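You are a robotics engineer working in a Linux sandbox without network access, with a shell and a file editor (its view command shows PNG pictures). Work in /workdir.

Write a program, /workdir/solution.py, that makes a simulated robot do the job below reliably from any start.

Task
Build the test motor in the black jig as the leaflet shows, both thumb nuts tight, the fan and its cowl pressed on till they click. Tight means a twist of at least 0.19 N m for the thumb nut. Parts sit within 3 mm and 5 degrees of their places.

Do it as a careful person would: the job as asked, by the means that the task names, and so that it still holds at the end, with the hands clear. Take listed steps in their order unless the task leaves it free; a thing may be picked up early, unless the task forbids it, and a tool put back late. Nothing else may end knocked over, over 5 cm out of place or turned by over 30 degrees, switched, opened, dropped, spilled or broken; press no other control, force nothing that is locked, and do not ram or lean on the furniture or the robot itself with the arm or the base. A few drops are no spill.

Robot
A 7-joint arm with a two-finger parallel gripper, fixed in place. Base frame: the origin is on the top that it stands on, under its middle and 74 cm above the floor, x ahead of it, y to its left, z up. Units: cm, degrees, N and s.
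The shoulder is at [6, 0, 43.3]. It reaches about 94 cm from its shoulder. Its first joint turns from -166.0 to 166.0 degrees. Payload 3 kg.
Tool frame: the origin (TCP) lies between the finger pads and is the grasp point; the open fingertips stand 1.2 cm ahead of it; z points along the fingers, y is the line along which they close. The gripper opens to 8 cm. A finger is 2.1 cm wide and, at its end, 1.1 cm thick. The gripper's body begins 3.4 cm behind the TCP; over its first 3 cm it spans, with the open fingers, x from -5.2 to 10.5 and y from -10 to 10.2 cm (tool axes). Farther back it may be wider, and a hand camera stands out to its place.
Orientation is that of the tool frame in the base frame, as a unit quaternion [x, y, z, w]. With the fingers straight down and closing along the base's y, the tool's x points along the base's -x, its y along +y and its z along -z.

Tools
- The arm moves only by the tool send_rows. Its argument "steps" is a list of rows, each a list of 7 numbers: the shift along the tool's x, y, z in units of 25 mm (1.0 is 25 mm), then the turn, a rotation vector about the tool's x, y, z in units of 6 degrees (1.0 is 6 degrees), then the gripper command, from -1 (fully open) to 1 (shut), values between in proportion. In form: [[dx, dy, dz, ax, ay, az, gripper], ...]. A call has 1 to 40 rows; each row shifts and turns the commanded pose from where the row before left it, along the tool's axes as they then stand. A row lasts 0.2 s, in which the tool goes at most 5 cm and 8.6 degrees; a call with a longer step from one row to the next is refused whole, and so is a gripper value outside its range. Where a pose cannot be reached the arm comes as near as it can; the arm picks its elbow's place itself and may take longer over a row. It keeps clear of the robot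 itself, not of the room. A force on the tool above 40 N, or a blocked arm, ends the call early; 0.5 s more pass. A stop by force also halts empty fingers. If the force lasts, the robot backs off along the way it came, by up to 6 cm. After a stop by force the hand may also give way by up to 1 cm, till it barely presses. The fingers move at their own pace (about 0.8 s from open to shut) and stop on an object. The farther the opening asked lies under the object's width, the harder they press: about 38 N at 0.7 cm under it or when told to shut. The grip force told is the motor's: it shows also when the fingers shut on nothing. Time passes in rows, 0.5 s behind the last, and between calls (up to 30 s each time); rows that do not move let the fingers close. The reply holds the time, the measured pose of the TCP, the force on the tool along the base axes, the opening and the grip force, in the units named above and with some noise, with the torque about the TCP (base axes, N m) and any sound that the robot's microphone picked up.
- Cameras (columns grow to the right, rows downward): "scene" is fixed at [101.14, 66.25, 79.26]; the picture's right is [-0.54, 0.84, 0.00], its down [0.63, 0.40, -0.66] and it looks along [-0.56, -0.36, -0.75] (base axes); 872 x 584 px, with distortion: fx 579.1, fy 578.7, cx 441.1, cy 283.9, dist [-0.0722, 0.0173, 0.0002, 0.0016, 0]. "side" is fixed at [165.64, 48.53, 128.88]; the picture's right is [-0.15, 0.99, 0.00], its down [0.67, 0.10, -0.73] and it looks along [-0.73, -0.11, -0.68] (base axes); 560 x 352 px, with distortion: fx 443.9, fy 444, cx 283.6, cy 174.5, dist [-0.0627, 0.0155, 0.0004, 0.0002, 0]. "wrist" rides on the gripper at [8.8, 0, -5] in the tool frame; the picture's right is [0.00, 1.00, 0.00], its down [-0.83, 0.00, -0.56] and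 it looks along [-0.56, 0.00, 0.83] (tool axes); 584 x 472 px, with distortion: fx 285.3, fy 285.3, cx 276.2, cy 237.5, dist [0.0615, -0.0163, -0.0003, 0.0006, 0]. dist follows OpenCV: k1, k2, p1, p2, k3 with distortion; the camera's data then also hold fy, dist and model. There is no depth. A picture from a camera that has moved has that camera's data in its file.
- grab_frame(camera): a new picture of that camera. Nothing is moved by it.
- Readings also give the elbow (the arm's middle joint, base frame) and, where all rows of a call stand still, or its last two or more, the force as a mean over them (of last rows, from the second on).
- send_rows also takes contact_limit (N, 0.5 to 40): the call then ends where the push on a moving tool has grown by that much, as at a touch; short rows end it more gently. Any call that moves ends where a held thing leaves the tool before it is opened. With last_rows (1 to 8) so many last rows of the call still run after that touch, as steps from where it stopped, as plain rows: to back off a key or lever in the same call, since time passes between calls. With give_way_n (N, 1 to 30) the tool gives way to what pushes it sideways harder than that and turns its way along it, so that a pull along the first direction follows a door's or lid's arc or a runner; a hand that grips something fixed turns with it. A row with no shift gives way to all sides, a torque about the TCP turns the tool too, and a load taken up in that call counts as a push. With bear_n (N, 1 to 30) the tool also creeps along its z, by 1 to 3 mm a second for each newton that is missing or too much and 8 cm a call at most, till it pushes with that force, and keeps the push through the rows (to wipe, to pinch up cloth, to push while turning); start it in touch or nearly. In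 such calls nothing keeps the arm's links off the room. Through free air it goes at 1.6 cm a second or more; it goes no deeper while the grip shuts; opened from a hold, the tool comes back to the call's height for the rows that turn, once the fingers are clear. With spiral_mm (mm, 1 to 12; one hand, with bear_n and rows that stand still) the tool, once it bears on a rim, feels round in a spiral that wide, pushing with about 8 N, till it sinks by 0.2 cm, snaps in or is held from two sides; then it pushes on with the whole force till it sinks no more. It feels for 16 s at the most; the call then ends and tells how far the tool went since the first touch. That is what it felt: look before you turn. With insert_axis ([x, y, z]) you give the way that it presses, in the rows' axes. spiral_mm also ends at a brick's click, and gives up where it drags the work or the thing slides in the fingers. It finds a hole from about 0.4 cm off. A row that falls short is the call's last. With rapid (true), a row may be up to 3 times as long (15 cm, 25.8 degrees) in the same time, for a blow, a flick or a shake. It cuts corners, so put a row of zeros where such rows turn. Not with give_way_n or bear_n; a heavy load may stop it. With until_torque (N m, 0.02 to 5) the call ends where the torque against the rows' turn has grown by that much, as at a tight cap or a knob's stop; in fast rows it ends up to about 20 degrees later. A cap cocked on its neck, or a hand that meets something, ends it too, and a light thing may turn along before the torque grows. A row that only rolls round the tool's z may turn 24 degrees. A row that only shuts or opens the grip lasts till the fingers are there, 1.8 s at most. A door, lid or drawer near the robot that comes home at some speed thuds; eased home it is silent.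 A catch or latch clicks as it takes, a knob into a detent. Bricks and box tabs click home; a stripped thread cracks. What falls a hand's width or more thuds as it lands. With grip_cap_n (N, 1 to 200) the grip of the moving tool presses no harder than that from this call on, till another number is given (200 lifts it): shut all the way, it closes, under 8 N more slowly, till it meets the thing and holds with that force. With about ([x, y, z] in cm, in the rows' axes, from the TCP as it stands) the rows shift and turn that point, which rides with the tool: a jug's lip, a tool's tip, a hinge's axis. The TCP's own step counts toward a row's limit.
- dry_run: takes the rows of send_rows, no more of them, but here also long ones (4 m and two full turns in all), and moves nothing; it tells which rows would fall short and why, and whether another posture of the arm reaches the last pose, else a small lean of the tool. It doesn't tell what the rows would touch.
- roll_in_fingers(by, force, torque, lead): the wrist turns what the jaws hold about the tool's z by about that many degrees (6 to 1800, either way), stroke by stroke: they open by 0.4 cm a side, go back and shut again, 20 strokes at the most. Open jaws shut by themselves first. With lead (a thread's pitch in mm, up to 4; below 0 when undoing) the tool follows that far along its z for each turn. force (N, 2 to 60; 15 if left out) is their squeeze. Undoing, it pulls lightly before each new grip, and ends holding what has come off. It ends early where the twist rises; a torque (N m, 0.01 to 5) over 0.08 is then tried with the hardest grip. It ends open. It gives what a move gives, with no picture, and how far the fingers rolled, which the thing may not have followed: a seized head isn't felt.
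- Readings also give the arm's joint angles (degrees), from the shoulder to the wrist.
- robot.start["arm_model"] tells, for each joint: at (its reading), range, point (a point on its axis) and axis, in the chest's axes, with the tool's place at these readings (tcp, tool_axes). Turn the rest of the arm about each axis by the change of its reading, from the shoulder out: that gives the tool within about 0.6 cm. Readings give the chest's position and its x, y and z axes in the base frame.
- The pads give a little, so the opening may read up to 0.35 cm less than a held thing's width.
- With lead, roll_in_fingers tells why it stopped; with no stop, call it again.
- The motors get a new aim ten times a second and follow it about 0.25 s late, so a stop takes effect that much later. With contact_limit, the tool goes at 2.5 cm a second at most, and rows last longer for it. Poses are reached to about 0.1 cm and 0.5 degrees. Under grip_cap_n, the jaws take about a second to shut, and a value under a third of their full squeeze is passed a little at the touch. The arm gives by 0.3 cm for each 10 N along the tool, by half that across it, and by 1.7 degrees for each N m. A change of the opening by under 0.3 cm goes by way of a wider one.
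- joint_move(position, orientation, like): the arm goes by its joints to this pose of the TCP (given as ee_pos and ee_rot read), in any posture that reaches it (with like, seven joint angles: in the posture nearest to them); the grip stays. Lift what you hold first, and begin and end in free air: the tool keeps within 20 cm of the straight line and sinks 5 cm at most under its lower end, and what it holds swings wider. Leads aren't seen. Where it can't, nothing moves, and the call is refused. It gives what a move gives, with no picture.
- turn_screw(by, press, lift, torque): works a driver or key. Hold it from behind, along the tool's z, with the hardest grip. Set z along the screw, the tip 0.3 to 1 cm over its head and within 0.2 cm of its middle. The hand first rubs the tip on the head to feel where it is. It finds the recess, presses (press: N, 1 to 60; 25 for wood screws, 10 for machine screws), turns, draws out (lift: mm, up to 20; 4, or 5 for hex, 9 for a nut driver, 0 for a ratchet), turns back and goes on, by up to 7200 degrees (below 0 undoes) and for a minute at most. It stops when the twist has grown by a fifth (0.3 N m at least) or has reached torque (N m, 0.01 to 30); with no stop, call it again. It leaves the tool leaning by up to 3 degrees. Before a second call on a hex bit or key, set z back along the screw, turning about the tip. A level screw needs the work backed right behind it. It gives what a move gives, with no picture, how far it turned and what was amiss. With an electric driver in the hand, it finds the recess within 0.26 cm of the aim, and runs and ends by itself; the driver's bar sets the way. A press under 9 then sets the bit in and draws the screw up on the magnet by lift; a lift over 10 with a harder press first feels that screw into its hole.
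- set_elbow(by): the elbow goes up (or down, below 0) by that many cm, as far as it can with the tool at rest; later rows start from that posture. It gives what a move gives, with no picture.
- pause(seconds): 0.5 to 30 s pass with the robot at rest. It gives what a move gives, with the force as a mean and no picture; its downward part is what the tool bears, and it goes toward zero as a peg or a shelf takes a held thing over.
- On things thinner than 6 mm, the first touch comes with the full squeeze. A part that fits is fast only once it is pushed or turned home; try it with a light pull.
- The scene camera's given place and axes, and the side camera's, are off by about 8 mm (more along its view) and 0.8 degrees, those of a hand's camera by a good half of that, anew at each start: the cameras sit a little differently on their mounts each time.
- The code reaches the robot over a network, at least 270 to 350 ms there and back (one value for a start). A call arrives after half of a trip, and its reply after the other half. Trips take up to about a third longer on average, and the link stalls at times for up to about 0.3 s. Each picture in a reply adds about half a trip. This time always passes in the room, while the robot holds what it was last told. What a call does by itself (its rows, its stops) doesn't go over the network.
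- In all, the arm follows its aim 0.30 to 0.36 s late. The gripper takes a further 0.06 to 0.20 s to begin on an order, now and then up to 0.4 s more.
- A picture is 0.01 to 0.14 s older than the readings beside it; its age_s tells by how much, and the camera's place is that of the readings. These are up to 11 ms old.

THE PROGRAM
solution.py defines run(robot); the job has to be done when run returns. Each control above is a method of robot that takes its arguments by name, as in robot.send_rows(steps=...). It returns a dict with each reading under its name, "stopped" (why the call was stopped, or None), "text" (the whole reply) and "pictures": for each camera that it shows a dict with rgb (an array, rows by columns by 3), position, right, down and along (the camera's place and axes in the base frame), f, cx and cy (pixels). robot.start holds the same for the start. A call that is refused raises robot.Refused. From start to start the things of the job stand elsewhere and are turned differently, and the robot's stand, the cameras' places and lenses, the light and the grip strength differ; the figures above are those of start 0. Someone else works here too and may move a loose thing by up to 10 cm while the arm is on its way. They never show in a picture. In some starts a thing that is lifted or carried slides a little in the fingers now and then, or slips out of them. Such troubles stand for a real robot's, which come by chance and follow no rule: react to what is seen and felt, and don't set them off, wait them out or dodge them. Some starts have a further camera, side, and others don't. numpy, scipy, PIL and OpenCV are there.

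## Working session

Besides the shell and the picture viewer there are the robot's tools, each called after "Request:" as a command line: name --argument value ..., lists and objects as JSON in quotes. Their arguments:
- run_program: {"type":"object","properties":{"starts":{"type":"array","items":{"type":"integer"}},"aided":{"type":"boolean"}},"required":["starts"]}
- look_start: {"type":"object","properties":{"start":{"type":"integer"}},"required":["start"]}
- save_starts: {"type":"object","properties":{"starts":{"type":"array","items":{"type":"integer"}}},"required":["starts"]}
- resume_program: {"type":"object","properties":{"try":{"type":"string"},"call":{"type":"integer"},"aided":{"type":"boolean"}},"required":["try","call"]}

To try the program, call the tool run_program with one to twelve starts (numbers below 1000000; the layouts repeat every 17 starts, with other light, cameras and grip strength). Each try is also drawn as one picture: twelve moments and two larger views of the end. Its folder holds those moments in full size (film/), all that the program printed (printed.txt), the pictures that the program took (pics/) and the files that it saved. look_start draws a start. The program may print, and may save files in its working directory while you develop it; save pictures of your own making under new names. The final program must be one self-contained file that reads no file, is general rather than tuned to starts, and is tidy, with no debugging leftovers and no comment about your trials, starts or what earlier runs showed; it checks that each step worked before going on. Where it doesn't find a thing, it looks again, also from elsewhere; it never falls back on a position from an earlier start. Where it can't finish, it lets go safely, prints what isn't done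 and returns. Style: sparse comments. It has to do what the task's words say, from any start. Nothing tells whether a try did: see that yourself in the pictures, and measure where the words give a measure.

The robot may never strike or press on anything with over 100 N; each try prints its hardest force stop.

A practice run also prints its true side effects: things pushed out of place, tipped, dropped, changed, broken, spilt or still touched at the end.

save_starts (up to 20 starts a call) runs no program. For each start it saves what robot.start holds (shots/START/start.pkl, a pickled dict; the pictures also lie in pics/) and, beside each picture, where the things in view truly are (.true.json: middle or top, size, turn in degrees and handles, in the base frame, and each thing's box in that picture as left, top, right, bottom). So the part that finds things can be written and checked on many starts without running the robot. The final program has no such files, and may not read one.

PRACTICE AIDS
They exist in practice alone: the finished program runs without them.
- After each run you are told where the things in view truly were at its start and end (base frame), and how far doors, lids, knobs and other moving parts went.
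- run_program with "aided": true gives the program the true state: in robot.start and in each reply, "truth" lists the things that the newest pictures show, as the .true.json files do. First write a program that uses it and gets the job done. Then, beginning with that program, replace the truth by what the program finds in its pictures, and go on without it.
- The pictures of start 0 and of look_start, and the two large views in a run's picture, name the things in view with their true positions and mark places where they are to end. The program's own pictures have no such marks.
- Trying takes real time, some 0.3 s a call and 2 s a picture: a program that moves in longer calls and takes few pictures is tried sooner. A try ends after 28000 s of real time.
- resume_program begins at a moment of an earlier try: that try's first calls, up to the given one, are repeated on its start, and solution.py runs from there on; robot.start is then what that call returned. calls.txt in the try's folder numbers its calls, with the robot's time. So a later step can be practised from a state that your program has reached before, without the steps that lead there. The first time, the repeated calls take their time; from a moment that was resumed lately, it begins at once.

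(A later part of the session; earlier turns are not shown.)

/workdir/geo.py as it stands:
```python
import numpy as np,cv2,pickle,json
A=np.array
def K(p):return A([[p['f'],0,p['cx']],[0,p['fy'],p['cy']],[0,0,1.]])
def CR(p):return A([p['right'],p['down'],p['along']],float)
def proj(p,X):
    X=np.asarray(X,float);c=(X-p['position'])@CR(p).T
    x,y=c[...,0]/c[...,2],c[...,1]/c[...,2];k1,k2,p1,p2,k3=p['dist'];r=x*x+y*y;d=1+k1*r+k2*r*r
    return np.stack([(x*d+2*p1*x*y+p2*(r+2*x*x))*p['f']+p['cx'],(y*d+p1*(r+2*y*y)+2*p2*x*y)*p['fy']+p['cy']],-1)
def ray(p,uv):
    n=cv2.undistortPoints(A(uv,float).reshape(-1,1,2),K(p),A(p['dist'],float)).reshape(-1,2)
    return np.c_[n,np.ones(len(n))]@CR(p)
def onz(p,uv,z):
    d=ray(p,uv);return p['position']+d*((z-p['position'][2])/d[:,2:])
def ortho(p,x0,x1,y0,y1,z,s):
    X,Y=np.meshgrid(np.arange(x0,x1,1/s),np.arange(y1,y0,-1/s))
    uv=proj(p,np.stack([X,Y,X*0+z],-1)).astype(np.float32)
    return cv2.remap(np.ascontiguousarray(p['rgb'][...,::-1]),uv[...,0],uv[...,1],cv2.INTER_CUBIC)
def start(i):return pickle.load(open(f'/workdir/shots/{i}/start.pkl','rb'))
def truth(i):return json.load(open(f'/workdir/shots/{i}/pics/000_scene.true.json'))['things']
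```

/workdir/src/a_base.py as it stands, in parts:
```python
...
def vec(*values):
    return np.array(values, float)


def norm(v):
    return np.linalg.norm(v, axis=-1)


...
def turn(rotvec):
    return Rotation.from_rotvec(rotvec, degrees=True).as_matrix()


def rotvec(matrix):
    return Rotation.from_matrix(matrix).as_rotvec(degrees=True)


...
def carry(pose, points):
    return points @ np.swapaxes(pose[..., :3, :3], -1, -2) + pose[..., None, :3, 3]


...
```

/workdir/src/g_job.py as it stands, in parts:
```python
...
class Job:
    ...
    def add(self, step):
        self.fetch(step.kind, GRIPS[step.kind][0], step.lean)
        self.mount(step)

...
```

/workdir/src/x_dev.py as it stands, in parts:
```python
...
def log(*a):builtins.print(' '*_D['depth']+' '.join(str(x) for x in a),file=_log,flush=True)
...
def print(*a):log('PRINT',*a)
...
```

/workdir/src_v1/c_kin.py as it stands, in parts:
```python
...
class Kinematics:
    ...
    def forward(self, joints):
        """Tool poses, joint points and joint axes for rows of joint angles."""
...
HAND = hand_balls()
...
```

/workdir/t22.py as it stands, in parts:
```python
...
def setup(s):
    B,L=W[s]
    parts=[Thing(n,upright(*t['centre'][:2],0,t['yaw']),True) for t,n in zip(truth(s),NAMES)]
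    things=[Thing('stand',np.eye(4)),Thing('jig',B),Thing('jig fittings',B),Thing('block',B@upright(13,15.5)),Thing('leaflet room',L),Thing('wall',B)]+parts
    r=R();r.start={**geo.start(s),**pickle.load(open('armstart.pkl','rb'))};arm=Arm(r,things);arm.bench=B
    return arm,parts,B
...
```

Request:
run_program --starts '[0,5,8,11,12,14]' --aided true

```text
start 0: the program ran to its end; ended at 485 s after 217 calls; force stops 0; side effects: none; picture: runs/020_start0/film.png
truly, at the start (base frame, cm): front end shield middle [32.0, 41.6, 4.7], turned 47.0 degrees; ball bearing middle [14.6, 2.9, 0.6], turned 13.0 degrees; wound stator middle [20.8, 33.5, 2.5], turned 15.0 degrees; motor rotor middle [44.8, 18.9, 5.7], turned 28.0 degrees; ball bearing middle [28.1, 24.1, 0.6], turned -167.0 degrees; housing ring middle [20.3, 22.2, 3.1], turned -136.0 degrees; rear end shield middle [67.2, 55.5, 0.8], turned -130.0 degrees; thumb nut middle [28.0, 52.3, 1.5], turned 26.0 degrees; thumb nut middle [51.7, 35.9, 1.5], turned 139.0 degrees; cooling fan middle [54.5, 44.1, 1.0], turned 175.0 degrees; fan cowl middle [48.1, 60.8, 1.5], turned 16.0 degrees
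truly, at the end (base frame, cm): front end shield middle [39.7, 31.1, 7.7], turned -135.0 degrees; ball bearing middle [20.0, 12.3, 0.6], turned 15.0 degrees; wound stator middle [20.8, 33.5, 2.5], turned 15.0 degrees; motor rotor middle [44.8, 18.9, 5.7], turned 28.0 degrees; ball bearing middle [39.7, 31.1, 4.4], turned -153.0 degrees; housing ring middle [20.3, 22.2, 3.1], turned -136.0 degrees; rear end shield middle [31.1, 14.2, 0.8], turned 90.0 degrees; thumb nut middle [28.0, 52.3, 1.5], turned 26.0 degrees; thumb nut middle [51.7, 35.9, 1.5], turned 139.0 degrees; cooling fan middle [54.5, 44.1, 1.0], turned 175.0 degrees; fan cowl middle [48.1, 60.8, 1.5], turned 16.0 degrees; leaflet middle [-0.8, 43.8, 13.3], turned 47.0 degrees

start 5: the program ran to its end; ended at 408 s after 179 calls; force stops 0; side effects: none; picture: runs/020_start5/film.png
truly, at the start (base frame, cm): front end shield middle [54.2, 25.4, 4.7], turned 11.0 degrees; ball bearing middle [50.6, 60.1, 0.6], turned -15.0 degrees; wound stator middle [63.0, 39.1, 2.5], turned -169.0 degrees; motor rotor middle [51.0, 12.8, 5.7], turned -92.0 degrees; ball bearing middle [34.7, 18.9, 0.6], turned -72.0 degrees; housing ring middle [56.6, 53.6, 3.1], turned -76.0 degrees; rear end shield middle [34.7, 41.9, 0.8], turned 32.0 degrees; thumb nut middle [15.5, 15.5, 1.5], turned -78.0 degrees; thumb nut middle [20.9, 29.9, 1.5], turned -161.0 degrees; cooling fan middle [5.6, 15.1, 1.0], turned 9.0 degrees; fan cowl middle [24.2, 7.7, 1.5], turned 17.0 degrees
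truly, at the end (base frame, cm): front end shield middle [38.1, 32.5, 7.7], turned 45.0 degrees; ball bearing middle [38.1, 32.5, 4.4], turned 150.0 degrees; wound stator middle [63.0, 39.1, 2.5], turned -169.0 degrees; motor rotor middle [51.0, 12.8, 5.7], turned -92.0 degrees; ball bearing middle [34.7, 18.9, 0.6], turned -72.0 degrees; housing ring middle [56.6, 53.6, 3.1], turned -76.0 degrees; rear end shield middle [25.5, 28.4, 0.8], turned 90.0 degrees; thumb nut middle [21.9, 22.3, 1.5], turned -63.0 degrees; thumb nut middle [46.8, 49.3, 1.5], turned -177.0 degrees; cooling fan middle [19.5, 15.3, 1.0], turned 23.0 degrees; fan cowl middle [24.2, 7.7, 1.5], turned 17.0 degrees; leaflet middle [69.8, 11.0, 13.3], turned -134.0 degrees

start 8: the program ran to its end; ended at 333 s after 155 calls; force stops 0; side effects: none; picture: runs/020_start8/film.png
truly, at the start (base frame, cm): front end shield middle [57.7, -8.6, 4.7], turned 21.0 degrees; ball bearing middle [68.3, 0.5, 0.6], turned 108.0 degrees; wound stator middle [76.4, 15.2, 2.5], turned 130.0 degrees; motor rotor middle [43.7, -2.1, 5.7], turned 44.0 degrees; ball bearing middle [34.0, 7.5, 0.6], turned -178.0 degrees; housing ring middle [81.1, -6.4, 3.1], turned -100.0 degrees; rear end shield middle [50.7, 14.6, 0.8], turned -2.0 degrees; thumb nut middle [12.4, 11.4, 1.5], turned -162.0 degrees; thumb nut middle [29.3, 6.2, 1.5], turned 130.0 degrees; cooling fan middle [38.6, 13.3, 1.0], turned -98.0 degrees; fan cowl middle [27.2, -12.9, 1.5], turned 104.0 degrees; leaflet middle [67.3, -30.7, 13.3], turned 179.0 degrees; magnifying glass middle [24.0, -30.0, 0.9], turned 165.0 degrees
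truly, at the end (base frame, cm): front end shield middle [50.1, 6.0, 7.7], turned 0.0 degrees; ball bearing middle [50.1, 6.0, 4.4], turned -51.0 degrees; wound stator middle [76.4, 15.2, 2.5], turned 130.0 degrees; motor rotor middle [43.7, -2.1, 5.7], turned 44.0 degrees; ball bearing middle [34.0, 7.5, 0.6], turned -178.0 degrees; housing ring middle [81.1, -6.4, 3.1], turned -100.0 degrees; rear end shield middle [61.9, 12.1, 0.8], turned 90.0 degrees; thumb nut middle [19.8, 5.5, 1.5], turned -152.0 degrees; thumb nut middle [29.3, 6.2, 1.5], turned 130.0 degrees; cooling fan middle [38.6, 13.3, 1.0], turned -98.0 degrees; fan cowl middle [27.2, -12.9, 1.5], turned 104.0 degrees; leaflet middle [67.3, -30.7, 13.3], turned 179.0 degrees

start 11: the program ran to its end; ended at 339 s after 149 calls; force stops 0; side effects: none; picture: runs/020_start11/film.png
truly, at the start (base frame, cm): front end shield middle [43.2, -49.4, 4.7], turned -27.0 degrees; ball bearing middle [46.2, -40.8, 0.6], turned -136.0 degrees; wound stator middle [70.3, -48.9, 2.5], turned 20.0 degrees; motor rotor middle [28.6, -16.1, 5.7], turned -158.0 degrees; ball bearing middle [66.5, -36.2, 0.6], turned -51.0 degrees; housing ring middle [62.5, -22.4, 3.1], turned -16.0 degrees; rear end shield middle [26.4, -6.1, 0.8], turned 28.0 degrees; thumb nut middle [39.2, -3.7, 1.5], turned -28.0 degrees; thumb nut middle [25.4, -26.9, 1.5], turned -92.0 degrees; cooling fan middle [10.9, 11.9, 1.0], turned 130.0 degrees; fan cowl middle [24.3, 10.7, 1.5], turned 58.0 degrees; leaflet middle [18.8, -50.2, 13.3], turned 138.0 degrees; magnifying glass middle [-4.2, -24.0, 0.9], turned 120.0 degrees
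truly, at the end (base frame, cm): front end shield middle [39.7, -16.9, 7.7], turned -45.0 degrees; ball bearing middle [39.7, -17.0, 4.4], turned -36.0 degrees; wound stator middle [70.3, -48.9, 2.5], turned 20.0 degrees; motor rotor middle [28.6, -16.1, 5.7], turned -158.0 degrees; ball bearing middle [66.5, -36.2, 0.6], turned -51.0 degrees; housing ring middle [62.5, -22.4, 3.1], turned -16.0 degrees; rear end shield middle [46.8, -32.4, 0.8], turned -45.0 degrees; thumb nut middle [39.2, -3.7, 1.5], turned -28.0 degrees; thumb nut middle [25.4, -26.9, 1.5], turned -92.0 degrees; cooling fan middle [8.2, 27.5, 1.0], turned 123.0 degrees; fan cowl middle [35.3, -35.4, 1.5], turned 63.0 degrees; leaflet middle [18.8, -50.2, 13.3], turned 138.0 degrees

start 12: the program ran to its end; ended at 315 s after 152 calls; force stops 0; side effects: none; picture: runs/020_start12/film.png
truly, at the start (base frame, cm): front end shield middle [50.6, 15.4, 4.7], turned 2.0 degrees; ball bearing middle [85.9, 13.3, 0.6], turned 65.0 degrees; wound stator middle [52.5, 37.5, 2.5], turned 165.0 degrees; motor rotor middle [55.9, 5.8, 5.7], turned 81.0 degrees; ball bearing middle [63.6, 34.6, 0.6], turned -23.0 degrees; housing ring middle [75.0, 18.7, 3.1], turned 130.0 degrees; rear end shield middle [33.8, 27.2, 0.8], turned -116.0 degrees; thumb nut middle [70.2, 31.4, 1.5], turned 51.0 degrees; thumb nut middle [39.6, 37.2, 1.5], turned -119.0 degrees; cooling fan middle [9.0, 18.2, 1.0], turned 5.0 degrees; fan cowl middle [35.8, 2.5, 1.5], turned -177.0 degrees
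truly, at the end (base frame, cm): front end shield middle [49.9, 26.1, 7.7], turned 0.0 degrees; ball bearing middle [50.0, 26.1, 4.4], turned -81.0 degrees; wound stator middle [52.5, 37.5, 2.5], turned 165.0 degrees; motor rotor middle [55.9, 5.8, 5.7], turned 81.0 degrees; ball bearing middle [63.6, 34.6, 0.6], turned -23.0 degrees; housing ring middle [75.0, 18.7, 3.1], turned 130.0 degrees; rear end shield middle [26.0, 32.0, 0.8], turned -90.0 degrees; thumb nut middle [70.2, 31.4, 1.5], turned 51.0 degrees; thumb nut middle [39.6, 37.2, 1.5], turned -119.0 degrees; cooling fan middle [4.0, 26.7, 1.0], turned 7.0 degrees; fan cowl middle [35.8, 2.5, 1.5], turned -177.0 degrees; leaflet middle [68.2, -12.2, 13.3], turned 178.0 degrees

start 14: the program ran to its end; ended at 839 s after 334 calls; force stops 0; side effects: none; picture: runs/020_start14/film.png
truly, at the start (base frame, cm): front end shield middle [73.8, 15.3, 4.7], turned -60.0 degrees; ball bearing middle [60.5, 37.6, 0.6], turned -63.0 degrees; wound stator middle [83.9, 19.6, 2.5], turned -65.0 degrees; motor rotor middle [32.5, 35.3, 5.7], turned -165.0 degrees; ball bearing middle [55.5, 18.5, 0.6], turned 138.0 degrees; housing ring middle [61.2, 4.8, 3.1], turned 59.0 degrees; rear end shield middle [18.9, 30.2, 0.8], turned -28.0 degrees; thumb nut middle [35.3, 20.1, 1.5], turned 166.0 degrees; thumb nut middle [47.9, 13.8, 1.5], turned 57.0 degrees; cooling fan middle [12.3, 17.0, 1.0], turned 171.0 degrees; fan cowl middle [50.1, 5.6, 1.5], turned 114.0 degrees
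truly, at the end (base frame, cm): front end shield middle [49.9, 26.0, 7.7], turned -180.0 degrees; ball bearing middle [50.0, 26.0, 4.4], turned -72.0 degrees; wound stator middle [83.9, 19.6, 2.5], turned -65.0 degrees; motor rotor middle [32.5, 35.3, 5.7], turned -165.0 degrees; ball bearing middle [74.1, 32.0, 0.6], turned 177.0 degrees; housing ring middle [61.2, 4.8, 3.1], turned 59.0 degrees; rear end shield middle [13.9, 32.1, 0.8], turned -90.0 degrees; thumb nut middle [35.3, 20.1, 1.5], turned 166.0 degrees; thumb nut middle [47.9, 13.8, 1.5], turned 57.0 degrees; cooling fan middle [20.1, 15.6, 1.0], turned 170.0 degrees; fan cowl middle [50.1, 5.6, 1.5], turned 114.0 degrees
```

```bash
cd /workdir; pkill -f 'seq 1 400'; sed -n '41,44p;81,84p' v/mem.txt; grep -v -e recognise -e folded runs/020_start14/log.txt | tail -n +4 | cut -c1-170 | head -130
```

```text
Mem:            3991        2306        1433          13         473        1684
  RSS %CPU COMMAND
Mem:            3991        2619        1190          13         404        1372
  RSS %CPU COMMAND
[prepare] #38  154s real
 [bring_out] #38 fan  0 165s real
  [rake] #38 fan -52 205s real
   [fetch] #41 rear shield  -52 223s real
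    [pick] #41 rear shield [18.99 30.15  0.  ] yaw 152.0 tilt 0.0 leans 1
    pick True w 2.35 lean 52
   in_hand v21 sup 0.60 change(tool) [ 0.08 -0.02  0.07] [-0.3  0.5  0. ] w 2.35 true-est [-0.06 -0.06 -0.07] foot [3.1, 4.7] tilt 0 yaw -29.0
   [set_down] #58  0 277s real
    in_hand v22 sup 0.66 change(tool) [-0.01 -0.    0.  ] [-0.3 -0.1  0. ] w 2.35 true-est [-0.09 -0.08  0.01] foot [0.9, 2.6] tilt 1 yaw -100.0
    in_hand v23 sup 0.65 change(tool) [-0.  0.  0.] [-0.1 -0.   0. ] w 2.35 true-est [-0.09  0.04 -0.1 ] foot [1.9, 3.6] tilt 1 yaw -90.0
    #63 149s send_rows 3 [13.83 36.72  1.87] F [-0.2 -0.6  1.4] w 2.35 stopped in row 16: 
   [find_again] #65 fan
    search v25 merit 0.71 [20.12 15.57  0.  ] yaw 0.0 tilt 0.0
    search v25 merit 0.30 [19.52 15.29  1.9 ] yaw -149.2 tilt 130.0
    search v25 merit 0.46 [20.18 15.61  2.  ] yaw 180.0 tilt 180.0
   find_again [20.12 15.57  0.  ] yaw 0.0 tilt 0.0 true-est [-0.02  0.03  0.  ] foot [0.0, 2.0] tilt 0 yaw 170.0
[fetch] #70 front shield  0 305s real
 [pick] #70 front shield [73.74 15.37  0.  ] yaw 119.9 tilt 0.0 leans 1
  [find_again] #72 stator
   search v28 merit 0.14 [83.9  19.58  0.  ] yaw 0.0 tilt 0.0
   search v28 merit 0.00 [74.52 35.95  2.28] yaw -50.6 tilt 90.0
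  find_again [83.9  19.58  0.  ] yaw 0.0 tilt 0.0 true-est [0.   0.02 0.  ] foot [0.0, 5.0] tilt 0 yaw -65.0
 pick True w 1.03 lean 0
[mount] #84 front shield 332s real
 in_hand v30 sup 0.49 change(tool) [-0.07 -0.07  0.01] [ 0.1 -0.6 -0. ] w 1.03 true-est [ 0.07 -0.    0.01] foot [4.9, 14.4] tilt 0 yaw -180.0
 #90 201s send_rows 4 [54.61 26.07 10.53] F [-0.3 -0.9 -1.8] w 1.03 stopped in row 6: 
 #91 202s send_rows 4 [54.61 26.07 10.53] F [-0.2 -0.1 -1.2] w 1.03 stopped in row 3: 
 #92 217s send_rows 8 4 [54.51 25.96  9.98] F [ 0.6  0.9 -1.3] w 1.03 stopped in row 3: it sank and bears again, or is held from two sides the tool went since the first t
 insert True height -0.14 off [-0.15 -0.06]
 [inspect] #94 front shield front shield 362s real
  v31 fit sup 0.50 [-0.08 -0.12 -0.08] tilt 2.4 true-est [ 0.09 -0.1   0.08] foot [3.0, 12.4] tilt 0 yaw 180.0
  v32 fit sup 0.57 [-0.03 -0.08  0.  ] tilt 0.0 true-est [0.03 0.05 0.  ] foot [3.0, 12.4] tilt 0 yaw 180.0
[fetch] #101 bearing  -52 374s real
 [pick] #101 bearing [60.59 37.71  0.  ] yaw 0.0 tilt 0.0 leans 1
 pick True w 2.4 lean 52
[mount] #111 bearing 392s real
 in_hand v36 sup 0.70 change(tool) [-0.02 -0.07 -0.07] [ 0.1  1.5 -0. ] w 2.4 true-est [-0.04 -0.03 -0.13] foot [13.5, 14.8] tilt 0 yaw -74.0
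 #118 271s send_rows 4 [49.9  26.07  6.04] F [ 0.5 -0.9  1.4] w 2.4 stopped in row 5: 
 insert True height 0.39 off [-0.   -0.06]
 [inspect] #120 bearing bearing 415s real
  v37 fit sup 1.00 [-0.06  0.14 -0.49] tilt 4.0 true-est [-0.01 -0.05  0.54] foot [3.8, 5.0] tilt 0 yaw -75.0
  v37 fit sup 0.72 [-0.07  0.1  -0.01] tilt 5.3 true-est [-0.02  0.01  0.06] foot [3.8, 5.0] tilt 0 yaw -75.0
  !! inspect Failed the bearing does not sit in its place
 !! mount Failed the bearing does not sit in its place
PRINT Trying again: the bearing does not sit in its place.
[fetch] #128 bearing  -52 427s real
 [bring_out] #128 bearing  -52 431s real
  [pick] #128 bearing [55.52 18.49  0.  ] yaw 0.0 tilt 0.0 leans 9
  pick True w 2.43 lean 0
  [set_down] #139  -52 448s real
   in_hand v42 sup 0.67 change(tool) [ 0.   -0.05  0.  ] [-0.1  0.1  0. ] w 2.43 true-est [-0.09 -0.05  0.  ] foot [2.9, 4.1] tilt 0 yaw 137.0
   in_hand v43 sup 0.49 change(tool) [ 0.08 -0.02  0.03] [-0.   2.5  0. ] w 2.43 true-est [0.03 0.1  0.03] foot [2.0, 3.2] tilt 0 yaw -22.0
   #146 327s send_rows 3 [70.19 15.99  1.47] F [ 0.6 -0.5  1.3] w 2.43 stopped in row 15: 
 [pick] #148 bearing [70.01 16.06  0.  ] yaw -69.9 tilt 0.0 leans 1
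 pick True w 2.43 lean 52
[mount] #158 bearing 488s real
 in_hand v46 sup 0.67 change(tool) [ 0.02 -0.07  0.02] [ 0.1  1.2 -0. ] w 2.43 true-est [-0.04 -0.03 -0.11] foot [13.5, 14.7] tilt 0 yaw -22.0
 #164 360s send_rows 5 [49.91 26.27  7.06] F [ 0.  -1.2  2. ] w 2.43 stopped in row 18: 
 #165 361s send_rows 4 [49.91 26.27  7.06] F [0.6 0.3 0.8] w 2.43 stopped in row 3: 
 #166 363s send_rows 4 [49.88 26.27  7.06] F [-0.2 -0.5  0.4] w 2.43 stopped in row 3: 
 #167 380s send_rows 8 4 [49.9  26.27  6.96] F [-0.7 -1.5  6.4] w 2.42  the tool went since the first touch: [0.03, 0.03, -0.02]
 #168 382s send_rows 4 [49.91 26.27  6.96] F [0.6 0.6 2.8] w 2.42 stopped in row 3: 
 #169 399s send_rows 8 4 [49.95 26.32  6.93] F [-1.2 -1.4  7.1] w 2.42  the tool went since the first touch: [0.03, 0.04, -0.02]
 insert False height 1.26 off [0.05 0.08]
 in_hand v47 sup 0.70 change(tool) [ 0.01 -0.01 -0.01] [ 0.   1.1 -0. ] w 2.42 true-est [-0.08  0.04 -0.01] foot [13.6, 14.8] tilt 0 yaw -19.0
 #174 412s send_rows 5 [49.89 26.06  7.01] F [0.1 0.5 0.4] w 2.42 stopped in row 18: 
 #175 413s send_rows 4 [50.02 26.11  7.04] F [1.3 0.  1.1] w 2.42 stopped in row 3: 
 #176 415s send_rows 4 [49.99 26.1   7.03] F [-0.4  0.7  0.5] w 2.42 stopped in row 3: 
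 #177 432s send_rows 8 4 [49.99 26.09  7.02] F [0.4 2.1 8. ] w 2.43  the tool went since the first touch: [0.01, 0.0, -0.01]
 #178 434s send_rows 4 [49.99 26.06  7.02] F [-0.6  1.6  3.3] w 2.43 stopped in row 3: 
 #179 451s send_rows 8 4 [49.93 25.95  6.96] F [0.3 1.3 8.2] w 2.43  the tool went since the first touch: [-0.04, -0.11, -0.01]
 insert False height 1.30 off [ 0.04 -0.25]
 in_hand v48 sup 0.51 change(tool) [-0.01  0.   -0.01] [-0.  -0.2  0. ] w 2.43 true-est [-0.16 -0.06 -0.  ] foot [13.6, 14.8] tilt 0 yaw -17.0
 #186 466s send_rows 4 [49.85 26.33  6.96] F [0.8 0.7 1.3] w 2.43 stopped in row 3: 
 #187 468s send_rows 4 [49.82 26.3   6.96] F [0.7 0.  0.7] w 2.43 stopped in row 3: 
 #188 486s send_rows 8 4 [49.88 26.18  6.8 ] F [0.  1.1 6.9] w 2.43  the tool went since the first touch: [0.06, -0.06, -0.01]
 #189 487s send_rows 4 [49.9  26.17  6.9 ] F [0.2 0.5 2.6] w 2.43 stopped in row 3: 
 #190 505s send_rows 8 4 [49.85 25.92  6.93] F [1.  1.8 4.8] w 2.43  the tool went since the first touch: [-0.04, -0.03, -0.01]
 insert False height 1.27 off [-0.04 -0.28]
 !! mount Failed the bearing did not go in
PRINT Trying again: the bearing did not go in.
[set_down] #191  0 959s real
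 in_hand v49 sup 0.72 change(tool) [ 0.01 -0.    0.01] [ 0.   0.8 -0. ] w 2.43 true-est [-0.03  0.13 -0.21] foot [13.4, 14.6] tilt 0 yaw -17.0
 !! refused joint_move it found no way there; nothing moved [ 43.  45.  -2.  91. -34.  83. -32.] [12. 78.  7. 56. 48. 63. 54.] [72.14146748221742, 31.86983654500995, 3.90
 !! refused joint_move it found no way there; nothing moved [ 43.  45.  -2.  91. -34.  83. -32.] [12. 73.  7. 61. 49. 63. 54.] [72.14146748221742, 31.86983654500995, 6.90
 in_hand v50 sup 0.47 change(tool) [-0.06  0.   -0.04] [ 0.  -3.6 -0. ] w 2.43 true-est [-0.    0.07  0.02] foot [2.0, 3.2] tilt 1 yaw -176.0
 #198 527s send_rows 3 [72.24 31.84  1.94] F [0.5 0.1 0.7] w 2.43 stopped in row 16: 
[fetch] #200 bearing  -52 981s real
 [pick] #200 bearing [71.99 32.06  0.  ] yaw -69.9 tilt 0.0 leans 1
 pick True w 2.43 lean 52
[mount] #210 bearing 994s real
 !! refused joint_move it found no way there; nothing moved [ 8. 78. 13. 56. 44. 64. 55.] [ 45.  47.  -3.  89. -34.  85. -32.] [55.98243037751485, 29.83070701172005, 18.5
 !! refused joint_move it found no way there; nothing moved [ 8. 78. 13. 56. 44. 64. 55.] [ 49.  34.  -6. 108. -33.  81. -30.] [49.96883779292336, 26.24787234814064, 21.5
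 !! refused joint_move it found no way there; nothing moved [ 8. 78. 13. 56. 44. 64. 55.] [ 46.  44.  -4.  90. -33.  87. -34.] [55.98243037751485, 29.83070701172005, 21.5
 !! refused joint_move it found no way there; nothing moved [ 6. 74. 15. 61. 42. 63. 56.] [ 45.  47.  -3.  89. -34.  85. -32.] [55.98243037751485, 29.83070701172005, 18.5
 !! refused joint_move it found no way there; nothing moved [ 7. 69. 13. 65. 44. 64. 56.] [ 45.  47.  -3.  89. -34.  85. -32.] [55.98243037751485, 29.83070701172005, 18.5
 !! refused joint_move it found no way there; nothing moved [ 5. 65. 16. 68. 43. 64. 57.] [ 45.  47.  -3.  89. -34.  85. -32.] [55.98243037751485, 29.83070701172005, 18.5
 !! mount Refused a move was refused: it found no way there; nothing moved
PRINT Trying again: a move was refused: it found no way there; nothing moved.
[set_down] #213  0 1010s real
 in_hand v53 sup 0.53 change(tool) [ 0.01 -0.05  0.  ] [0.1 0.8 0. ] w 2.43 true-est [ 0.06 -0.03 -0.11] foot [11.8, 13.0] tilt 0 yaw -176.0
 !! refused joint_move it found no way there; nothing moved [ 5. 65. 16. 68. 43. 64. 57.] [ 30.  70.  -4.  65. -41.  78. -42.] [69.95934275246219, 18.340771278313866, 6.9
 !! refused joint_move it found no way there; nothing moved [ 5. 65. 16. 68. 43. 64. 57.] [ 32.  66.  -7.  68. -38.  78. -43.] [69.95934275246219, 18.340771278313866, 9.9
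 !! refused joint_move it found no way there; nothing moved [ 5. 61. 16. 71. 43. 64. 58.] [ 30.  75.  -5.  60. -40.  78. -42.] [69.95934275246219, 18.340771278313866, 3.9
 !! refused joint_move it found no way there; nothing moved [ 5. 61. 16. 71. 43. 64. 58.] [ 30.  60.  -4.  72. -41.  80. -43.] [69.95934275246219, 18.340771278313866, 13.
 !! refused joint_move it found no way there; nothing moved [ 3. 58. 18. 73. 41. 65. 60.] [ 30.  75.  -5.  60. -40.  78. -42.] [69.95934275246219, 18.340771278313866, 3.9
 !! refused joint_move it found no way there; nothing moved [ 3. 54. 18. 75. 41. 66. 62.] [ 30.  75.  -5.  60. -40.  78. -42.] [69.95934275246219, 18.340771278313866, 3.9
 !! set_down Refused a move was refused: it found no way there; nothing moved
PRINT Trying again: a move was refused: it found no way there; nothing moved.
[set_down] #217  0 1023s real
 in_hand v54 sup 0.51 change(tool) [ 0.01 -0.01 -0.  ] [0.  1.1 0. ] w 2.43 true-est [ 0.07  0.08 -0.02] foot [20.9, 22.1] tilt 0 yaw -176.0
 in_hand v55 sup 0.53 change(tool) [-0.03 -0.01 -0.02] [ 0.  -2.1  0. ] w 2.43 true-est [ 0.12  0.05 -0.08] foot [1.8, 3.1] tilt 2 yaw -176.0
 #222 578s send_rows 3 [74.02 31.8   2.03] F [ 0.  -0.2  1.2] w 2.43 stopped in row 17:  out of reach, approached as far as the arm can: row 17 (row 17: joint 2 at its en
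[fetch] #224 bearing  -52 1036s real
 [pick] #224 bearing [73.99 32.06  0.  ] yaw -69.9 tilt 0.0 leans 1
 pick True w 2.43 lean 52
[mount] #234 bearing 1048s real
 !! refused joint_move it found no way there; nothing moved [10. 76. 10. 60. 53. 57. 56.] [ 45.  47.  -3.  89. -34.  85. -32.] [55.98243037752384, 29.830707011695644, 18.
 !! refused joint_move it found no way there; nothing moved [10. 76. 10. 60. 53. 57. 56.] [ 46.  44.  -4.  90. -33.  87. -34.] [55.98243037752384, 29.830707011695644, 21.
 in_hand v58 sup 0.72 change(tool) [ 0.02 -0.07  0.  ] [0.1 1.2 0. ] w 2.43 true-est [-0.03 -0.05 -0.01] foot [13.6, 14.8] tilt 0 yaw -7.0
 #240 615s send_rows 5 [49.95 26.27  7.1 ] F [ 0.2 -0.7  1.2] w 2.43 stopped in row 18: 
 #241 616s send_rows 4 [49.94 26.28  7.1 ] F [-0.4  0.7  1.3] w 2.43 stopped in row 2: 
 #242 618s send_rows 4 [49.95 26.29  7.1 ] F [0.  0.9 1.3] w 2.43 stopped in row 3: 
 #243 635s send_rows 8 4 [50.02 26.35  7.02] F [-0.9 -0.4  8.4] w 2.44  the tool went since the first touch: [0.0, 0.07, -0.02]
 #244 637s send_rows 4 [50.02 26.34  7.02] F [0.3 1.1 3.1] w 2.44 stopped in row 3: 
 #245 654s send_rows 8 4 [50.07 26.35  6.99] F [-1.5  0.1  6.1] w 2.43  the tool went since the first touch: [0.05, 0.04, -0.03]
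 insert False height 1.33 off [0.16 0.13]
 in_hand v59 sup 0.73 change(tool) [ 0.02 -0.02  0.01] [0.  1.3 0. ] w 2.43 true-est [-0.09  0.06 -0.01] foot [13.6, 14.8] tilt 0 yaw -10.0
 #250 667s send_rows 5 [49.8  26.07  6.87] F [-0.1  0.2  0.2] w 2.43 stopped in row 18: 
 #251 668s send_rows 4 [49.81 26.08  6.85] F [0.7 0.3 1.1] w 2.43 stopped in row 3: 
```

```bash
cd /workdir && grep -h -e '!!' -e PRINT -e folded -e END runs/020_start{0,5,8,11,12}/log.txt | cut -c1-200 | sed 's/^ *//' | sort | uniq -c | head -50; grep -h -e 'insert' -e find_again runs/020_start{0,5,8,11,12}/log.txt | cut -c1-150
```

```text
      2 !! bring_out Refused a move was refused: it found no way there; nothing moved
      1 !! fetch Refused a move was refused: it found no way there; nothing moved
      1 !! mount Refused a move was refused: it found no way there; nothing moved
      1 !! prepare Refused a move was refused: it found no way there; nothing moved
      1 !! rake Refused a move was refused: it found no way there; nothing moved
      1 !! refused joint_move it found no way there; nothing moved [  38.   56.    5.   77.   -3.   33. -188.] [ 39.  75.  -6.  60.  30.  40. 106.] [67.91440410949743, 46.511726211950794, 3.683733901953
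      1 !! refused joint_move it found no way there; nothing moved [  38.   56.    5.   77.   -3.   33. -188.] [ 42.  61. -10.  71.  32.  43. 106.] [67.91440410949743, 46.511726211950794, 13.68373390195
      1 !! refused joint_move it found no way there; nothing moved [  39.   59.    3.   75.   -0.   31. -189.] [ 39.  75.  -6.  60.  30.  40. 106.] [67.91440410949743, 46.511726211950794, 3.683733901953
      1 !! refused joint_move it found no way there; nothing moved [  40.   63.    2.   73.    2.   30. -191.] [ 39.  75.  -6.  60.  30.  40. 106.] [67.91440410949743, 46.511726211950794, 3.683733901953
      1 !! refused joint_move it found no way there; nothing moved [  40.   63.    2.   73.    2.   30. -191.] [ 40.  70.  -7.  64.  30.  40. 106.] [67.91440410949743, 46.511726211950794, 6.683733901953
      1 !! refused joint_move it found no way there; nothing moved [  41.   72.    1.   66.    3.   28. -192.] [ 40.  66.  -7.  68.  31.  41. 106.] [67.91440410949743, 46.511726211950794, 9.683733901953
      1 !! refused joint_move it found no way there; nothing moved [23. 65. 14. 66. 52. 51. 68.] [ 63.  30.  -6. 120. -57.  61. -34.] [44.56272072532171, 36.18655257227982, 18.516205061677844]
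      1 !! refused joint_move it found no way there; nothing moved [23. 69. 14. 62. 52. 50. 67.] [ 63.  30.  -6. 120. -57.  61. -34.] [44.56272072532171, 36.18655257227982, 18.516205061677844]
      1 !! refused joint_move it found no way there; nothing moved [23. 73. 14. 59. 52. 50. 66.] [ 63.  30.  -6. 120. -57.  61. -34.] [44.56272072532171, 36.18655257227982, 18.516205061677844]
      1 !! refused joint_move it found no way there; nothing moved [24. 78. 14. 53. 52. 50. 66.] [ 63.  30.  -6. 120. -57.  61. -34.] [44.56272072532171, 36.18655257227982, 18.516205061677844]
      1 !! refused joint_move it found no way there; nothing moved [25. 84. 14. 46. 51. 52. 66.] [ 63.  30.  -6. 120. -57.  61. -34.] [44.56272072532171, 36.18655257227982, 18.516205061677844]
      1 !! refused joint_move it found no way there; nothing moved [25. 84. 14. 46. 51. 52. 66.] [ 66.  27.  -9. 122. -55.  62. -37.] [44.56272072532171, 36.18655257227982, 21.516205061677844]
      1 !! set_down Refused a move was refused: it found no way there; nothing moved
      1 END 149 calls 540s real
      1 END 152 calls 489s real
      1 END 155 calls 479s real
      1 END 179 calls 859s real
      1 END 205 calls 724s real
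      5 PRINT Not done: stator, rotor, bearing, housing, rear shield, nut, nut, fan, cowl (stopped for development).
      2 PRINT Trying again: a move was refused: it found no way there; nothing moved.
      1 folded [  0. -14.  -3. 165.  12.  68.  10.]
      1 folded [  17.  -13.   -4.  166.   -2.   26. -195.]
      1 folded [  5.  38.   1. 169.  36. -18. -76.]
      1 folded [  54.  -14.   -0.  165.  -25.   24. -104.]
      1 folded [  6.  38.   1. 168.  36. -18. -75.]
      1 folded [  9. -14.   5. 165.  23.  66.  15.]
      1 folded [ -12.   -8.    3.  165.    8.   36. -166.]
      1 folded [ -32.   14.   -9.  166.  -38.  -19. -173.]
      2 folded [ 29.  39.  -1. 165.  -0. -24. -61.]
      1 folded [ 30.  13.  -1. 164.   0.   3. -62.]
      1 folded [ 32.  39.   3. 166.  43. -14. -71.]
      1 folded [ 32.  39.   3. 166.  43. -15. -71.]
      1 folded [ 38.  28.   3. 169.  30.  -2. -28.]
      1 folded [ 38.  28.   3. 169.  30.  -2. -29.]
      1 folded [ 44.  -5.   3. 165.   4.  35.   3.]
      1 folded [ 44. -15.   0. 166. -14.  68. -10.]
      1 folded [ 70. -18.   5. 166.  28.  53.  30.]
      1 folded [-52. -19.   1. 165.  -1.  46.  -6.]
   [find_again] #112 bearing
   find_again [20.05 12.27  0.  ] yaw 0.0 tilt 0.0 true-est [-0.05  0.03 -0.02] foot [0.0, 1.2] tilt 0 yaw 15.0
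 insert True height 0.18 off [-0.09  0.14]
 insert True height 0.34 off [ 0.05 -0.16]
   [find_again] #121 fan
   find_again [19.57 15.29  0.  ] yaw 0.0 tilt 0.0 true-est [-0.07  0.01  0.  ] foot [0.0, 2.0] tilt 0 yaw 23.0
 insert True height -0.17 off [-0.05  0.19]
 insert True height 0.33 off [0.13 0.25]
      [find_again] #57 stator
      find_again [76.39 15.16  0.  ] yaw 0.0 tilt 0.0 true-est [0.01 0.04 0.  ] foot [0.0, 5.0] tilt 0 yaw 130.0
   [find_again] #103 nut
   find_again [19.66  5.55  0.  ] yaw 0.0 tilt 0.0 true-est [ 0.14 -0.05  0.01] foot [0.0, 3.0] tilt 0 yaw -152.0
 insert True height 0.07 off [-0.03 -0.14]
 insert True height 0.19 off [ 0.05 -0.01]
   [find_again] #97 fan
   find_again [ 8.18 27.56  0.  ] yaw 0.0 tilt 0.0 true-est [ 0.01 -0.06  0.  ] foot [0.0, 2.0] tilt 0 yaw 123.0
 insert True height 0.05 off [-0.11  0.03]
 insert True height 0.30 off [0.12 0.05]
   [find_again] #81 fan
   find_again [ 4.   26.74  0.  ] yaw 0.0 tilt 0.0 true-est [ 0.   -0.04  0.  ] foot [0.0, 2.0] tilt 0 yaw 7.0
 insert True height 0.11 off [0.12 0.05]
 insert True height 0.33 off [-0.07  0.04]
```

```bash
cd /workdir && grep -h 'out of reach' runs/020*/log.txt | cut -c1-420 | head -3; cat > t28.py <<'E'
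from t22 import *
import re,sys
arm,parts,B=setup(0);K=arm.kinematics;print(K.low,K.high,K.at)
seen=set()
for f in sorted(glob.glob(f'runs/{sys.argv[1]}*/log.txt')):
  for l in open(f):
    if 'refused joint' in l:
        a,b=[vec(*map(float,x.split())) for x in re.findall(r'\[([-\d. ]+)\]',l)[:2]]
        key=(tuple(a//15),tuple(b//15))
        if key in seen:continue
        seen.add(key)
        T=K.forward(np.linspace(a,b,40))[0];p=T[:,:3,3];d=(p[-1]-p[0])/norm(p[-1]-p[0])
        print(f[9:16],a.astype(int),b.astype(int),'len %.0f dev %.1f sink %.1f turn %.0f'%(norm(p[-1]-p[0]),norm(np.cross(p-p[0],d)).max(),min(p[0,2],p[-1,2])-p[:,2].min(),norm(rotvec(T[0,:3,:3].T@T[-1,:3,:3]))),p[0].round(),p[-1].round())
E
python3 t28.py 020
```

```text
   #160 392s send_rows 3 [67.93 50.71  2.48] F [-0.3  0.2 -0.3] w 2.42  out of reach, approached as far as the arm can: row 9 (row 9: the arm is stretched; short by 0.3 cm and 0.0 degrees)
 #222 578s send_rows 3 [74.02 31.8   2.03] F [ 0.  -0.2  1.2] w 2.43 stopped in row 17:  out of reach, approached as far as the arm can: row 17 (row 17: joint 2 at its end (1 is at the shoulder); short by 0.3 cm and 0.0 degrees)
[-164.  -99. -164.    6. -164.  -33. -209.] [164.  99. 164. 174. 164. 179. 119.] [ 25.01 -13.39 -44.5  148.95 -14.18  41.56  -7.98]
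start0/ [  41   72    1   66    3   28 -192] [ 40  66  -7  68  31  41 106] len 8 dev 0.5 sink 0.0 turn 38 [64. 52.  4.] [67. 46.  9.]
start0/ [  40   63    2   73    2   30 -191] [ 39  75  -6  60  30  40 106] len 10 dev 0.4 sink 0.0 turn 40 [64. 52. 10.] [67. 46.  3.]
start0/ [  40   63    2   73    2   30 -191] [ 40  70  -7  64  30  40 106] len 8 dev 0.1 sink 0.0 turn 40 [64. 52. 10.] [68. 47.  7.]
start0/ [  39   59    3   75    0   31 -189] [ 39  75  -6  60  30  40 106] len 13 dev 0.5 sink 0.0 turn 40 [65. 52. 14.] [67. 46.  3.]
start0/ [  38   56    5   77   -3   33 -188] [ 39  75  -6  60  30  40 106] len 15 dev 0.6 sink 0.0 turn 39 [64. 52. 16.] [67. 46.  3.]
start0/ [  38   56    5   77   -3   33 -188] [ 42  61 -10  71  32  43 106] len 8 dev 0.3 sink 0.0 turn 39 [64. 52. 16.] [68. 46. 13.]
start0/ [25 84 14 46 51 52 66] [ 63  30  -6 120 -57  61 -34] len 30 dev 9.3 sink 0.7 turn 151 [68. 51.  6.] [44. 37. 19.]
start0/ [25 84 14 46 51 52 66] [ 66  27  -9 122 -55  62 -37] len 32 dev 9.6 sink 0.4 turn 151 [68. 51.  6.] [44. 36. 21.]
start0/ [23 73 14 59 52 50 66] [ 63  30  -6 120 -57  61 -34] len 28 dev 8.8 sink 1.8 turn 150 [68. 50. 11.] [44. 37. 19.]
start0/ [23 69 14 62 52 50 67] [ 63  30  -6 120 -57  61 -34] len 27 dev 8.6 sink 3.0 turn 150 [68. 50. 14.] [44. 37. 19.]
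start14 [ 43  45  -2  91 -34  83 -32] [12 78  7 56 48 63 54] len 22 dev 6.6 sink 0.0 turn 159 [56. 29. 19.] [72. 32.  4.]
start14 [ 43  45  -2  91 -34  83 -32] [12 73  7 61 49 63 54] len 20 dev 6.7 sink 0.0 turn 159 [56. 29. 19.] [72. 32.  7.]
start14 [ 8 78 13 56 44 64 55] [ 45  47  -3  89 -34  85 -32] len 21 dev 7.6 sink 0.1 turn 160 [72. 32.  5.] [56. 30. 18.]
start14 [ 8 78 13 56 44 64 55] [ 49  34  -6 108 -33  81 -30] len 28 dev 8.0 sink 0.0 turn 160 [72. 32.  5.] [50. 26. 21.]
start14 [ 8 78 13 56 44 64 55] [ 46  44  -4  90 -33  87 -34] len 23 dev 7.7 sink 0.0 turn 160 [72. 32.  5.] [56. 30. 21.]
start14 [ 6 74 15 61 42 63 56] [ 45  47  -3  89 -34  85 -32] len 20 dev 7.6 sink 0.5 turn 160 [72. 32.  7.] [56. 30. 18.]
start14 [ 7 69 13 65 44 64 56] [ 45  47  -3  89 -34  85 -32] len 18 dev 7.2 sink 1.2 turn 160 [72. 32. 10.] [56. 30. 18.]
start14 [ 5 65 16 68 43 64 57] [ 30  70  -4  65 -41  78 -42] len 16 dev 7.2 sink 2.8 turn 160 [72. 32. 14.] [70. 18.  7.]
start14 [ 5 61 16 71 43 64 58] [ 30  75  -5  60 -40  78 -42] len 19 dev 6.4 sink 1.4 turn 159 [72. 33. 17.] [70. 18.  4.]
start14 [ 3 58 18 73 41 65 60] [ 30  75  -5  60 -40  78 -42] len 21 dev 5.9 sink 0.9 turn 159 [72. 32. 20.] [70. 18.  4.]
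start14 [ 3 54 18 75 41 66 62] [ 30  75  -5  60 -40  78 -42] len 24 dev 5.4 sink 0.4 turn 159 [72. 32. 23.] [70. 18.  4.]
start14 [10 76 10 60 53 57 56] [ 45  47  -3  89 -34  85 -32] len 22 dev 8.2 sink 0.0 turn 169 [74. 32.  5.] [56. 30. 18.]
start14 [10 76 10 60 53 57 56] [ 46  44  -4  90 -33  87 -34] len 24 dev 8.4 sink 0.0 turn 169 [74. 32.  5.] [56. 30. 21.]
start14 [ 43  42  -1  91 -34  85 -33] [10 79 10 55 47 64 54] len 24 dev 6.8 sink 0.0 turn 160 [56. 30. 22.] [72. 32.  4.]
start14 [ 8 73 13 62 45 64 55] [ 45  47  -3  89 -34  85 -32] len 19 dev 7.5 sink 0.5 turn 159 [71. 33.  8.] [56. 30. 18.]
start14 [ 7 64 13 69 45 64 56] [ 30  71  -4  64 -41  79 -42] len 16 dev 7.0 sink 2.6 turn 159 [72. 32. 14.] [70. 18.  7.]
start14 [ 6 60 13 71 45 65 58] [ 31  75  -5  60 -40  78 -42] len 18 dev 5.8 sink 1.1 turn 161 [73. 31. 17.] [70. 19.  4.]
start14 [ 6 57 13 73 45 66 59] [ 31  75  -5  60 -40  78 -42] len 20 dev 5.5 sink 0.6 turn 161 [72. 32. 20.] [70. 19.  4.]
start14 [ 6 54 13 75 45 67 60] [ 31  75  -5  60 -40  78 -42] len 22 dev 5.2 sink 0.3 turn 160 [72. 32. 22.] [70. 19.  4.]
```

```bash
cd /workdir && cat > t28.py <<'E'
from t22 import *
import re,sys
arm,parts,B=setup(0);K=arm.kinematics
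seen=set()
for f in sorted(glob.glob(f'runs/{sys.argv[1]}*/log.txt')):
  for l in open(f):
    if 'refused joint' in l:
        a,b=[vec(*map(float,x.split())) for x in re.findall(r'\[([-\d. ]+)\]',l)[:2]]
        key=(tuple(a//35),tuple(b//35))
        if key in seen:continue
        seen.add(key)
        T,P,A=K.forward(np.linspace(a,b,40));up=T[0,2,:3]
        lean=np.degrees(np.arccos(-T[:,2,2]))
        sl=[T[0,:3,:3]@turn(s*rotvec(T[0,:3,:3].T@T[-1,:3,:3])) for s in np.linspace(0,1,40)]
        print(f[9:16],a.astype(int),b.astype(int),'tilt max %.0f'%np.degrees(np.arccos(np.clip(T[:,2,:3]@up,-1,1))).max(),'lean',lean[[0,20,-1]].round(),'off slerp %.0f'%max(norm(rotvec(s.T@t[:3,:3])) for s,t in zip(sl,T)),'hand low %.1f'%(carry(T,HAND[:,:3])[...,2]-HAND[:,3]).min())
E
python3 t28.py 020; grep -n -B3 -A8 'refused' runs/020_start14/calls.txt | head -30; grep -v recog runs/020_start14/log.txt | sed -n '150,175p' | cut -c1-200
```

```text
start0/ [  41   72    1   66    3   28 -192] [ 40  66  -7  68  31  41 106] tilt max 27 lean [14. 13. 16.] off slerp 176 hand low 5.7
start0/ [  40   63    2   73    2   30 -191] [ 39  75  -6  60  30  40 106] tilt max 27 lean [14. 13. 16.] off slerp 176 hand low 4.8
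start0/ [  38   56    5   77   -3   33 -188] [ 39  75  -6  60  30  40 106] tilt max 27 lean [14. 13. 16.] off slerp 176 hand low 4.8
start0/ [  38   56    5   77   -3   33 -188] [ 42  61 -10  71  32  43 106] tilt max 27 lean [14. 12. 16.] off slerp 176 hand low 14.1
start0/ [25 84 14 46 51 52 66] [ 63  30  -6 120 -57  61 -34] tilt max 37 lean [53. 17. 52.] off slerp 179 hand low 4.1
start0/ [25 84 14 46 51 52 66] [ 66  27  -9 122 -55  62 -37] tilt max 37 lean [53. 17. 52.] off slerp 180 hand low 4.1
start0/ [23 69 14 62 52 50 67] [ 63  30  -6 120 -57  61 -34] tilt max 36 lean [52. 16. 52.] off slerp 178 hand low 10.8
start14 [ 43  45  -2  91 -34  83 -32] [12 78  7 56 48 63 54] tilt max 21 lean [50. 29. 49.] off slerp 20 hand low 2.8
start14 [ 8 78 13 56 44 64 55] [ 45  47  -3  89 -34  85 -32] tilt max 22 lean [52. 31. 52.] off slerp 22 hand low 3.9
start14 [ 8 78 13 56 44 64 55] [ 49  34  -6 108 -33  81 -30] tilt max 21 lean [52. 31. 53.] off slerp 22 hand low 3.9
start14 [ 7 69 13 65 44 64 56] [ 45  47  -3  89 -34  85 -32] tilt max 21 lean [52. 31. 52.] off slerp 22 hand low 8.9
start14 [ 5 65 16 68 43 64 57] [ 30  70  -4  65 -41  78 -42] tilt max 27 lean [53. 26. 51.] off slerp 27 hand low 4.7
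start14 [ 5 65 16 68 43 64 57] [ 32  66  -7  68 -38  78 -43] tilt max 28 lean [53. 25. 51.] off slerp 27 hand low 6.9
start14 [ 5 61 16 71 43 64 58] [ 30  75  -5  60 -40  78 -42] tilt max 27 lean [52. 25. 52.] off slerp 27 hand low 2.9
start14 [ 5 61 16 71 43 64 58] [ 30  60  -4  72 -41  80 -43] tilt max 28 lean [52. 25. 51.] off slerp 27 hand low 10.9
start14 [ 43  46  -1  90 -34  83 -32] [11 69  8 64 49 65 54] tilt max 20 lean [49. 30. 51.] off slerp 20 hand low 8.9
 in_hand v61 sup 0.58 change(tool) [-0.03  0.   -0.02] [-0.  -1.6  0. ] w 2.41 true-est [-0.03 -0.01 -0.19] foot [13.4, 14.6] tilt 0 yaw -13.0
 !! refused joint_move it found no way there; nothing moved [ 43.  46.  -1.  90. -34.  83. -32.] [10. 79. 10. 55. 47. 64. 54.] [72.1470493207143, 31.852718610865175, 3.907723921874804]
 !! refused joint_move it found no way there; nothing moved [ 43.  46.  -1.  90. -34.  83. -32.] [10. 74.  9. 60. 47. 64. 54.] [72.1470493207143, 31.852718610865175, 6.907723921874804]
 !! refused joint_move it found no way there; nothing moved [ 43.  46.  -1.  90. -34.  83. -32.] [11. 69.  8. 64. 49. 65. 54.] [72.1470493207143, 31.852718610865175, 9.907723921874805]
 !! refused joint_move it found no way there; nothing moved [ 43.  46.  -1.  90. -34.  83. -32.] [10. 63.  9. 69. 48. 65. 56.] [72.1470493207143, 31.852718610865175, 13.907723921874805]
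 !! refused joint_move it found no way there; nothing moved [ 43.  42.  -1.  91. -34.  85. -33.] [10. 79. 10. 55. 47. 64. 54.] [72.1470493207143, 31.852718610865175, 3.907723921874804]
 in_hand v62 sup 0.41 change(tool) [-0.05 -0.01 -0.03] [ 0.  -2.9 -0. ] w 2.41 true-est [0.02 0.16 0.02] foot [2.0, 3.3] tilt 1 yaw -173.0
 #274 784s send_rows 3 [72.24 31.83  1.9 ] F [0.4 0.1 1.1] w 2.41 stopped in row 17: 
[fetch] #276 bearing  -52 1449s real
 [pick] #276 bearing [71.99 32.06  0.  ] yaw -69.9 tilt 0.0 leans 1
 pick True w 2.4 lean 52
[mount] #286 bearing 1464s real
 !! refused joint_move it found no way there; nothing moved [ 8. 78. 12. 56. 44. 64. 55.] [ 45.  47.  -3.  89. -34.  85. -32.] [55.982430402859684, 29.830706943190748, 18.516205238687505]
 !! refused joint_move it found no way there; nothing moved [ 8. 78. 12. 56. 44. 64. 55.] [ 49.  34.  -6. 108. -33.  81. -30.] [49.968837813850115, 26.247872287026834, 21.516205238687505]
 !! refused joint_move it found no way there; nothing moved [ 8. 78. 12. 56. 44. 64. 55.] [ 46.  44.  -4.  90. -33.  87. -34.] [55.982430402859684, 29.830706943190748, 21.516205238687505]
 !! refused joint_move it found no way there; nothing moved [ 8. 73. 13. 62. 45. 64. 55.] [ 45.  47.  -3.  89. -34.  85. -32.] [55.982430402859684, 29.830706943190748, 18.516205238687505]
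 !! refused joint_move it found no way there; nothing moved [ 7. 68. 13. 66. 45. 64. 56.] [ 45.  47.  -3.  89. -34.  85. -32.] [55.982430402859684, 29.830706943190748, 18.516205238687505]
 !! refused joint_move it found no way there; nothing moved [ 7. 64. 13. 69. 45. 64. 56.] [ 45.  47.  -3.  89. -34.  85. -32.] [55.982430402859684, 29.830706943190748, 18.516205238687505]
 !! mount Refused a move was refused: it found no way there; nothing moved
PRINT Trying again: a move was refused: it found no way there; nothing moved.
[set_down] #289  0 1479s real
 in_hand v65 sup 0.53 change(tool) [-0.04 -0.05 -0.07] [ 0.1  0.2 -0. ] w 2.4 true-est [0.03 0.   0.09] foot [12.0, 13.2] tilt 0 yaw -173.0
 !! refused joint_move it found no way there; nothing moved [ 7. 64. 13. 69. 45. 64. 56.] [ 30.  71.  -4.  64. -41.  79. -42.] [69.96517681156192, 18.26861256868516, 6.902679981711318]
 !! refused joint_move it found no way there; nothing moved [ 7. 64. 13. 69. 45. 64. 56.] [ 32.  66.  -7.  68. -38.  78. -43.] [69.96517681156192, 18.26861256868516, 9.902679981711318]
 !! refused joint_move it found no way there; nothing moved [ 6. 60. 13. 71. 45. 65. 58.] [ 31.  75.  -5.  60. -40.  78. -42.] [69.96517681156192, 18.26861256868516, 3.902679981711318]
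 !! refused joint_move it found no way there; nothing moved [ 6. 60. 13. 71. 45. 65. 58.] [ 30.  61.  -4.  72. -41.  80. -43.] [69.96517681156192, 18.26861256868516, 13.902679981711318]
```

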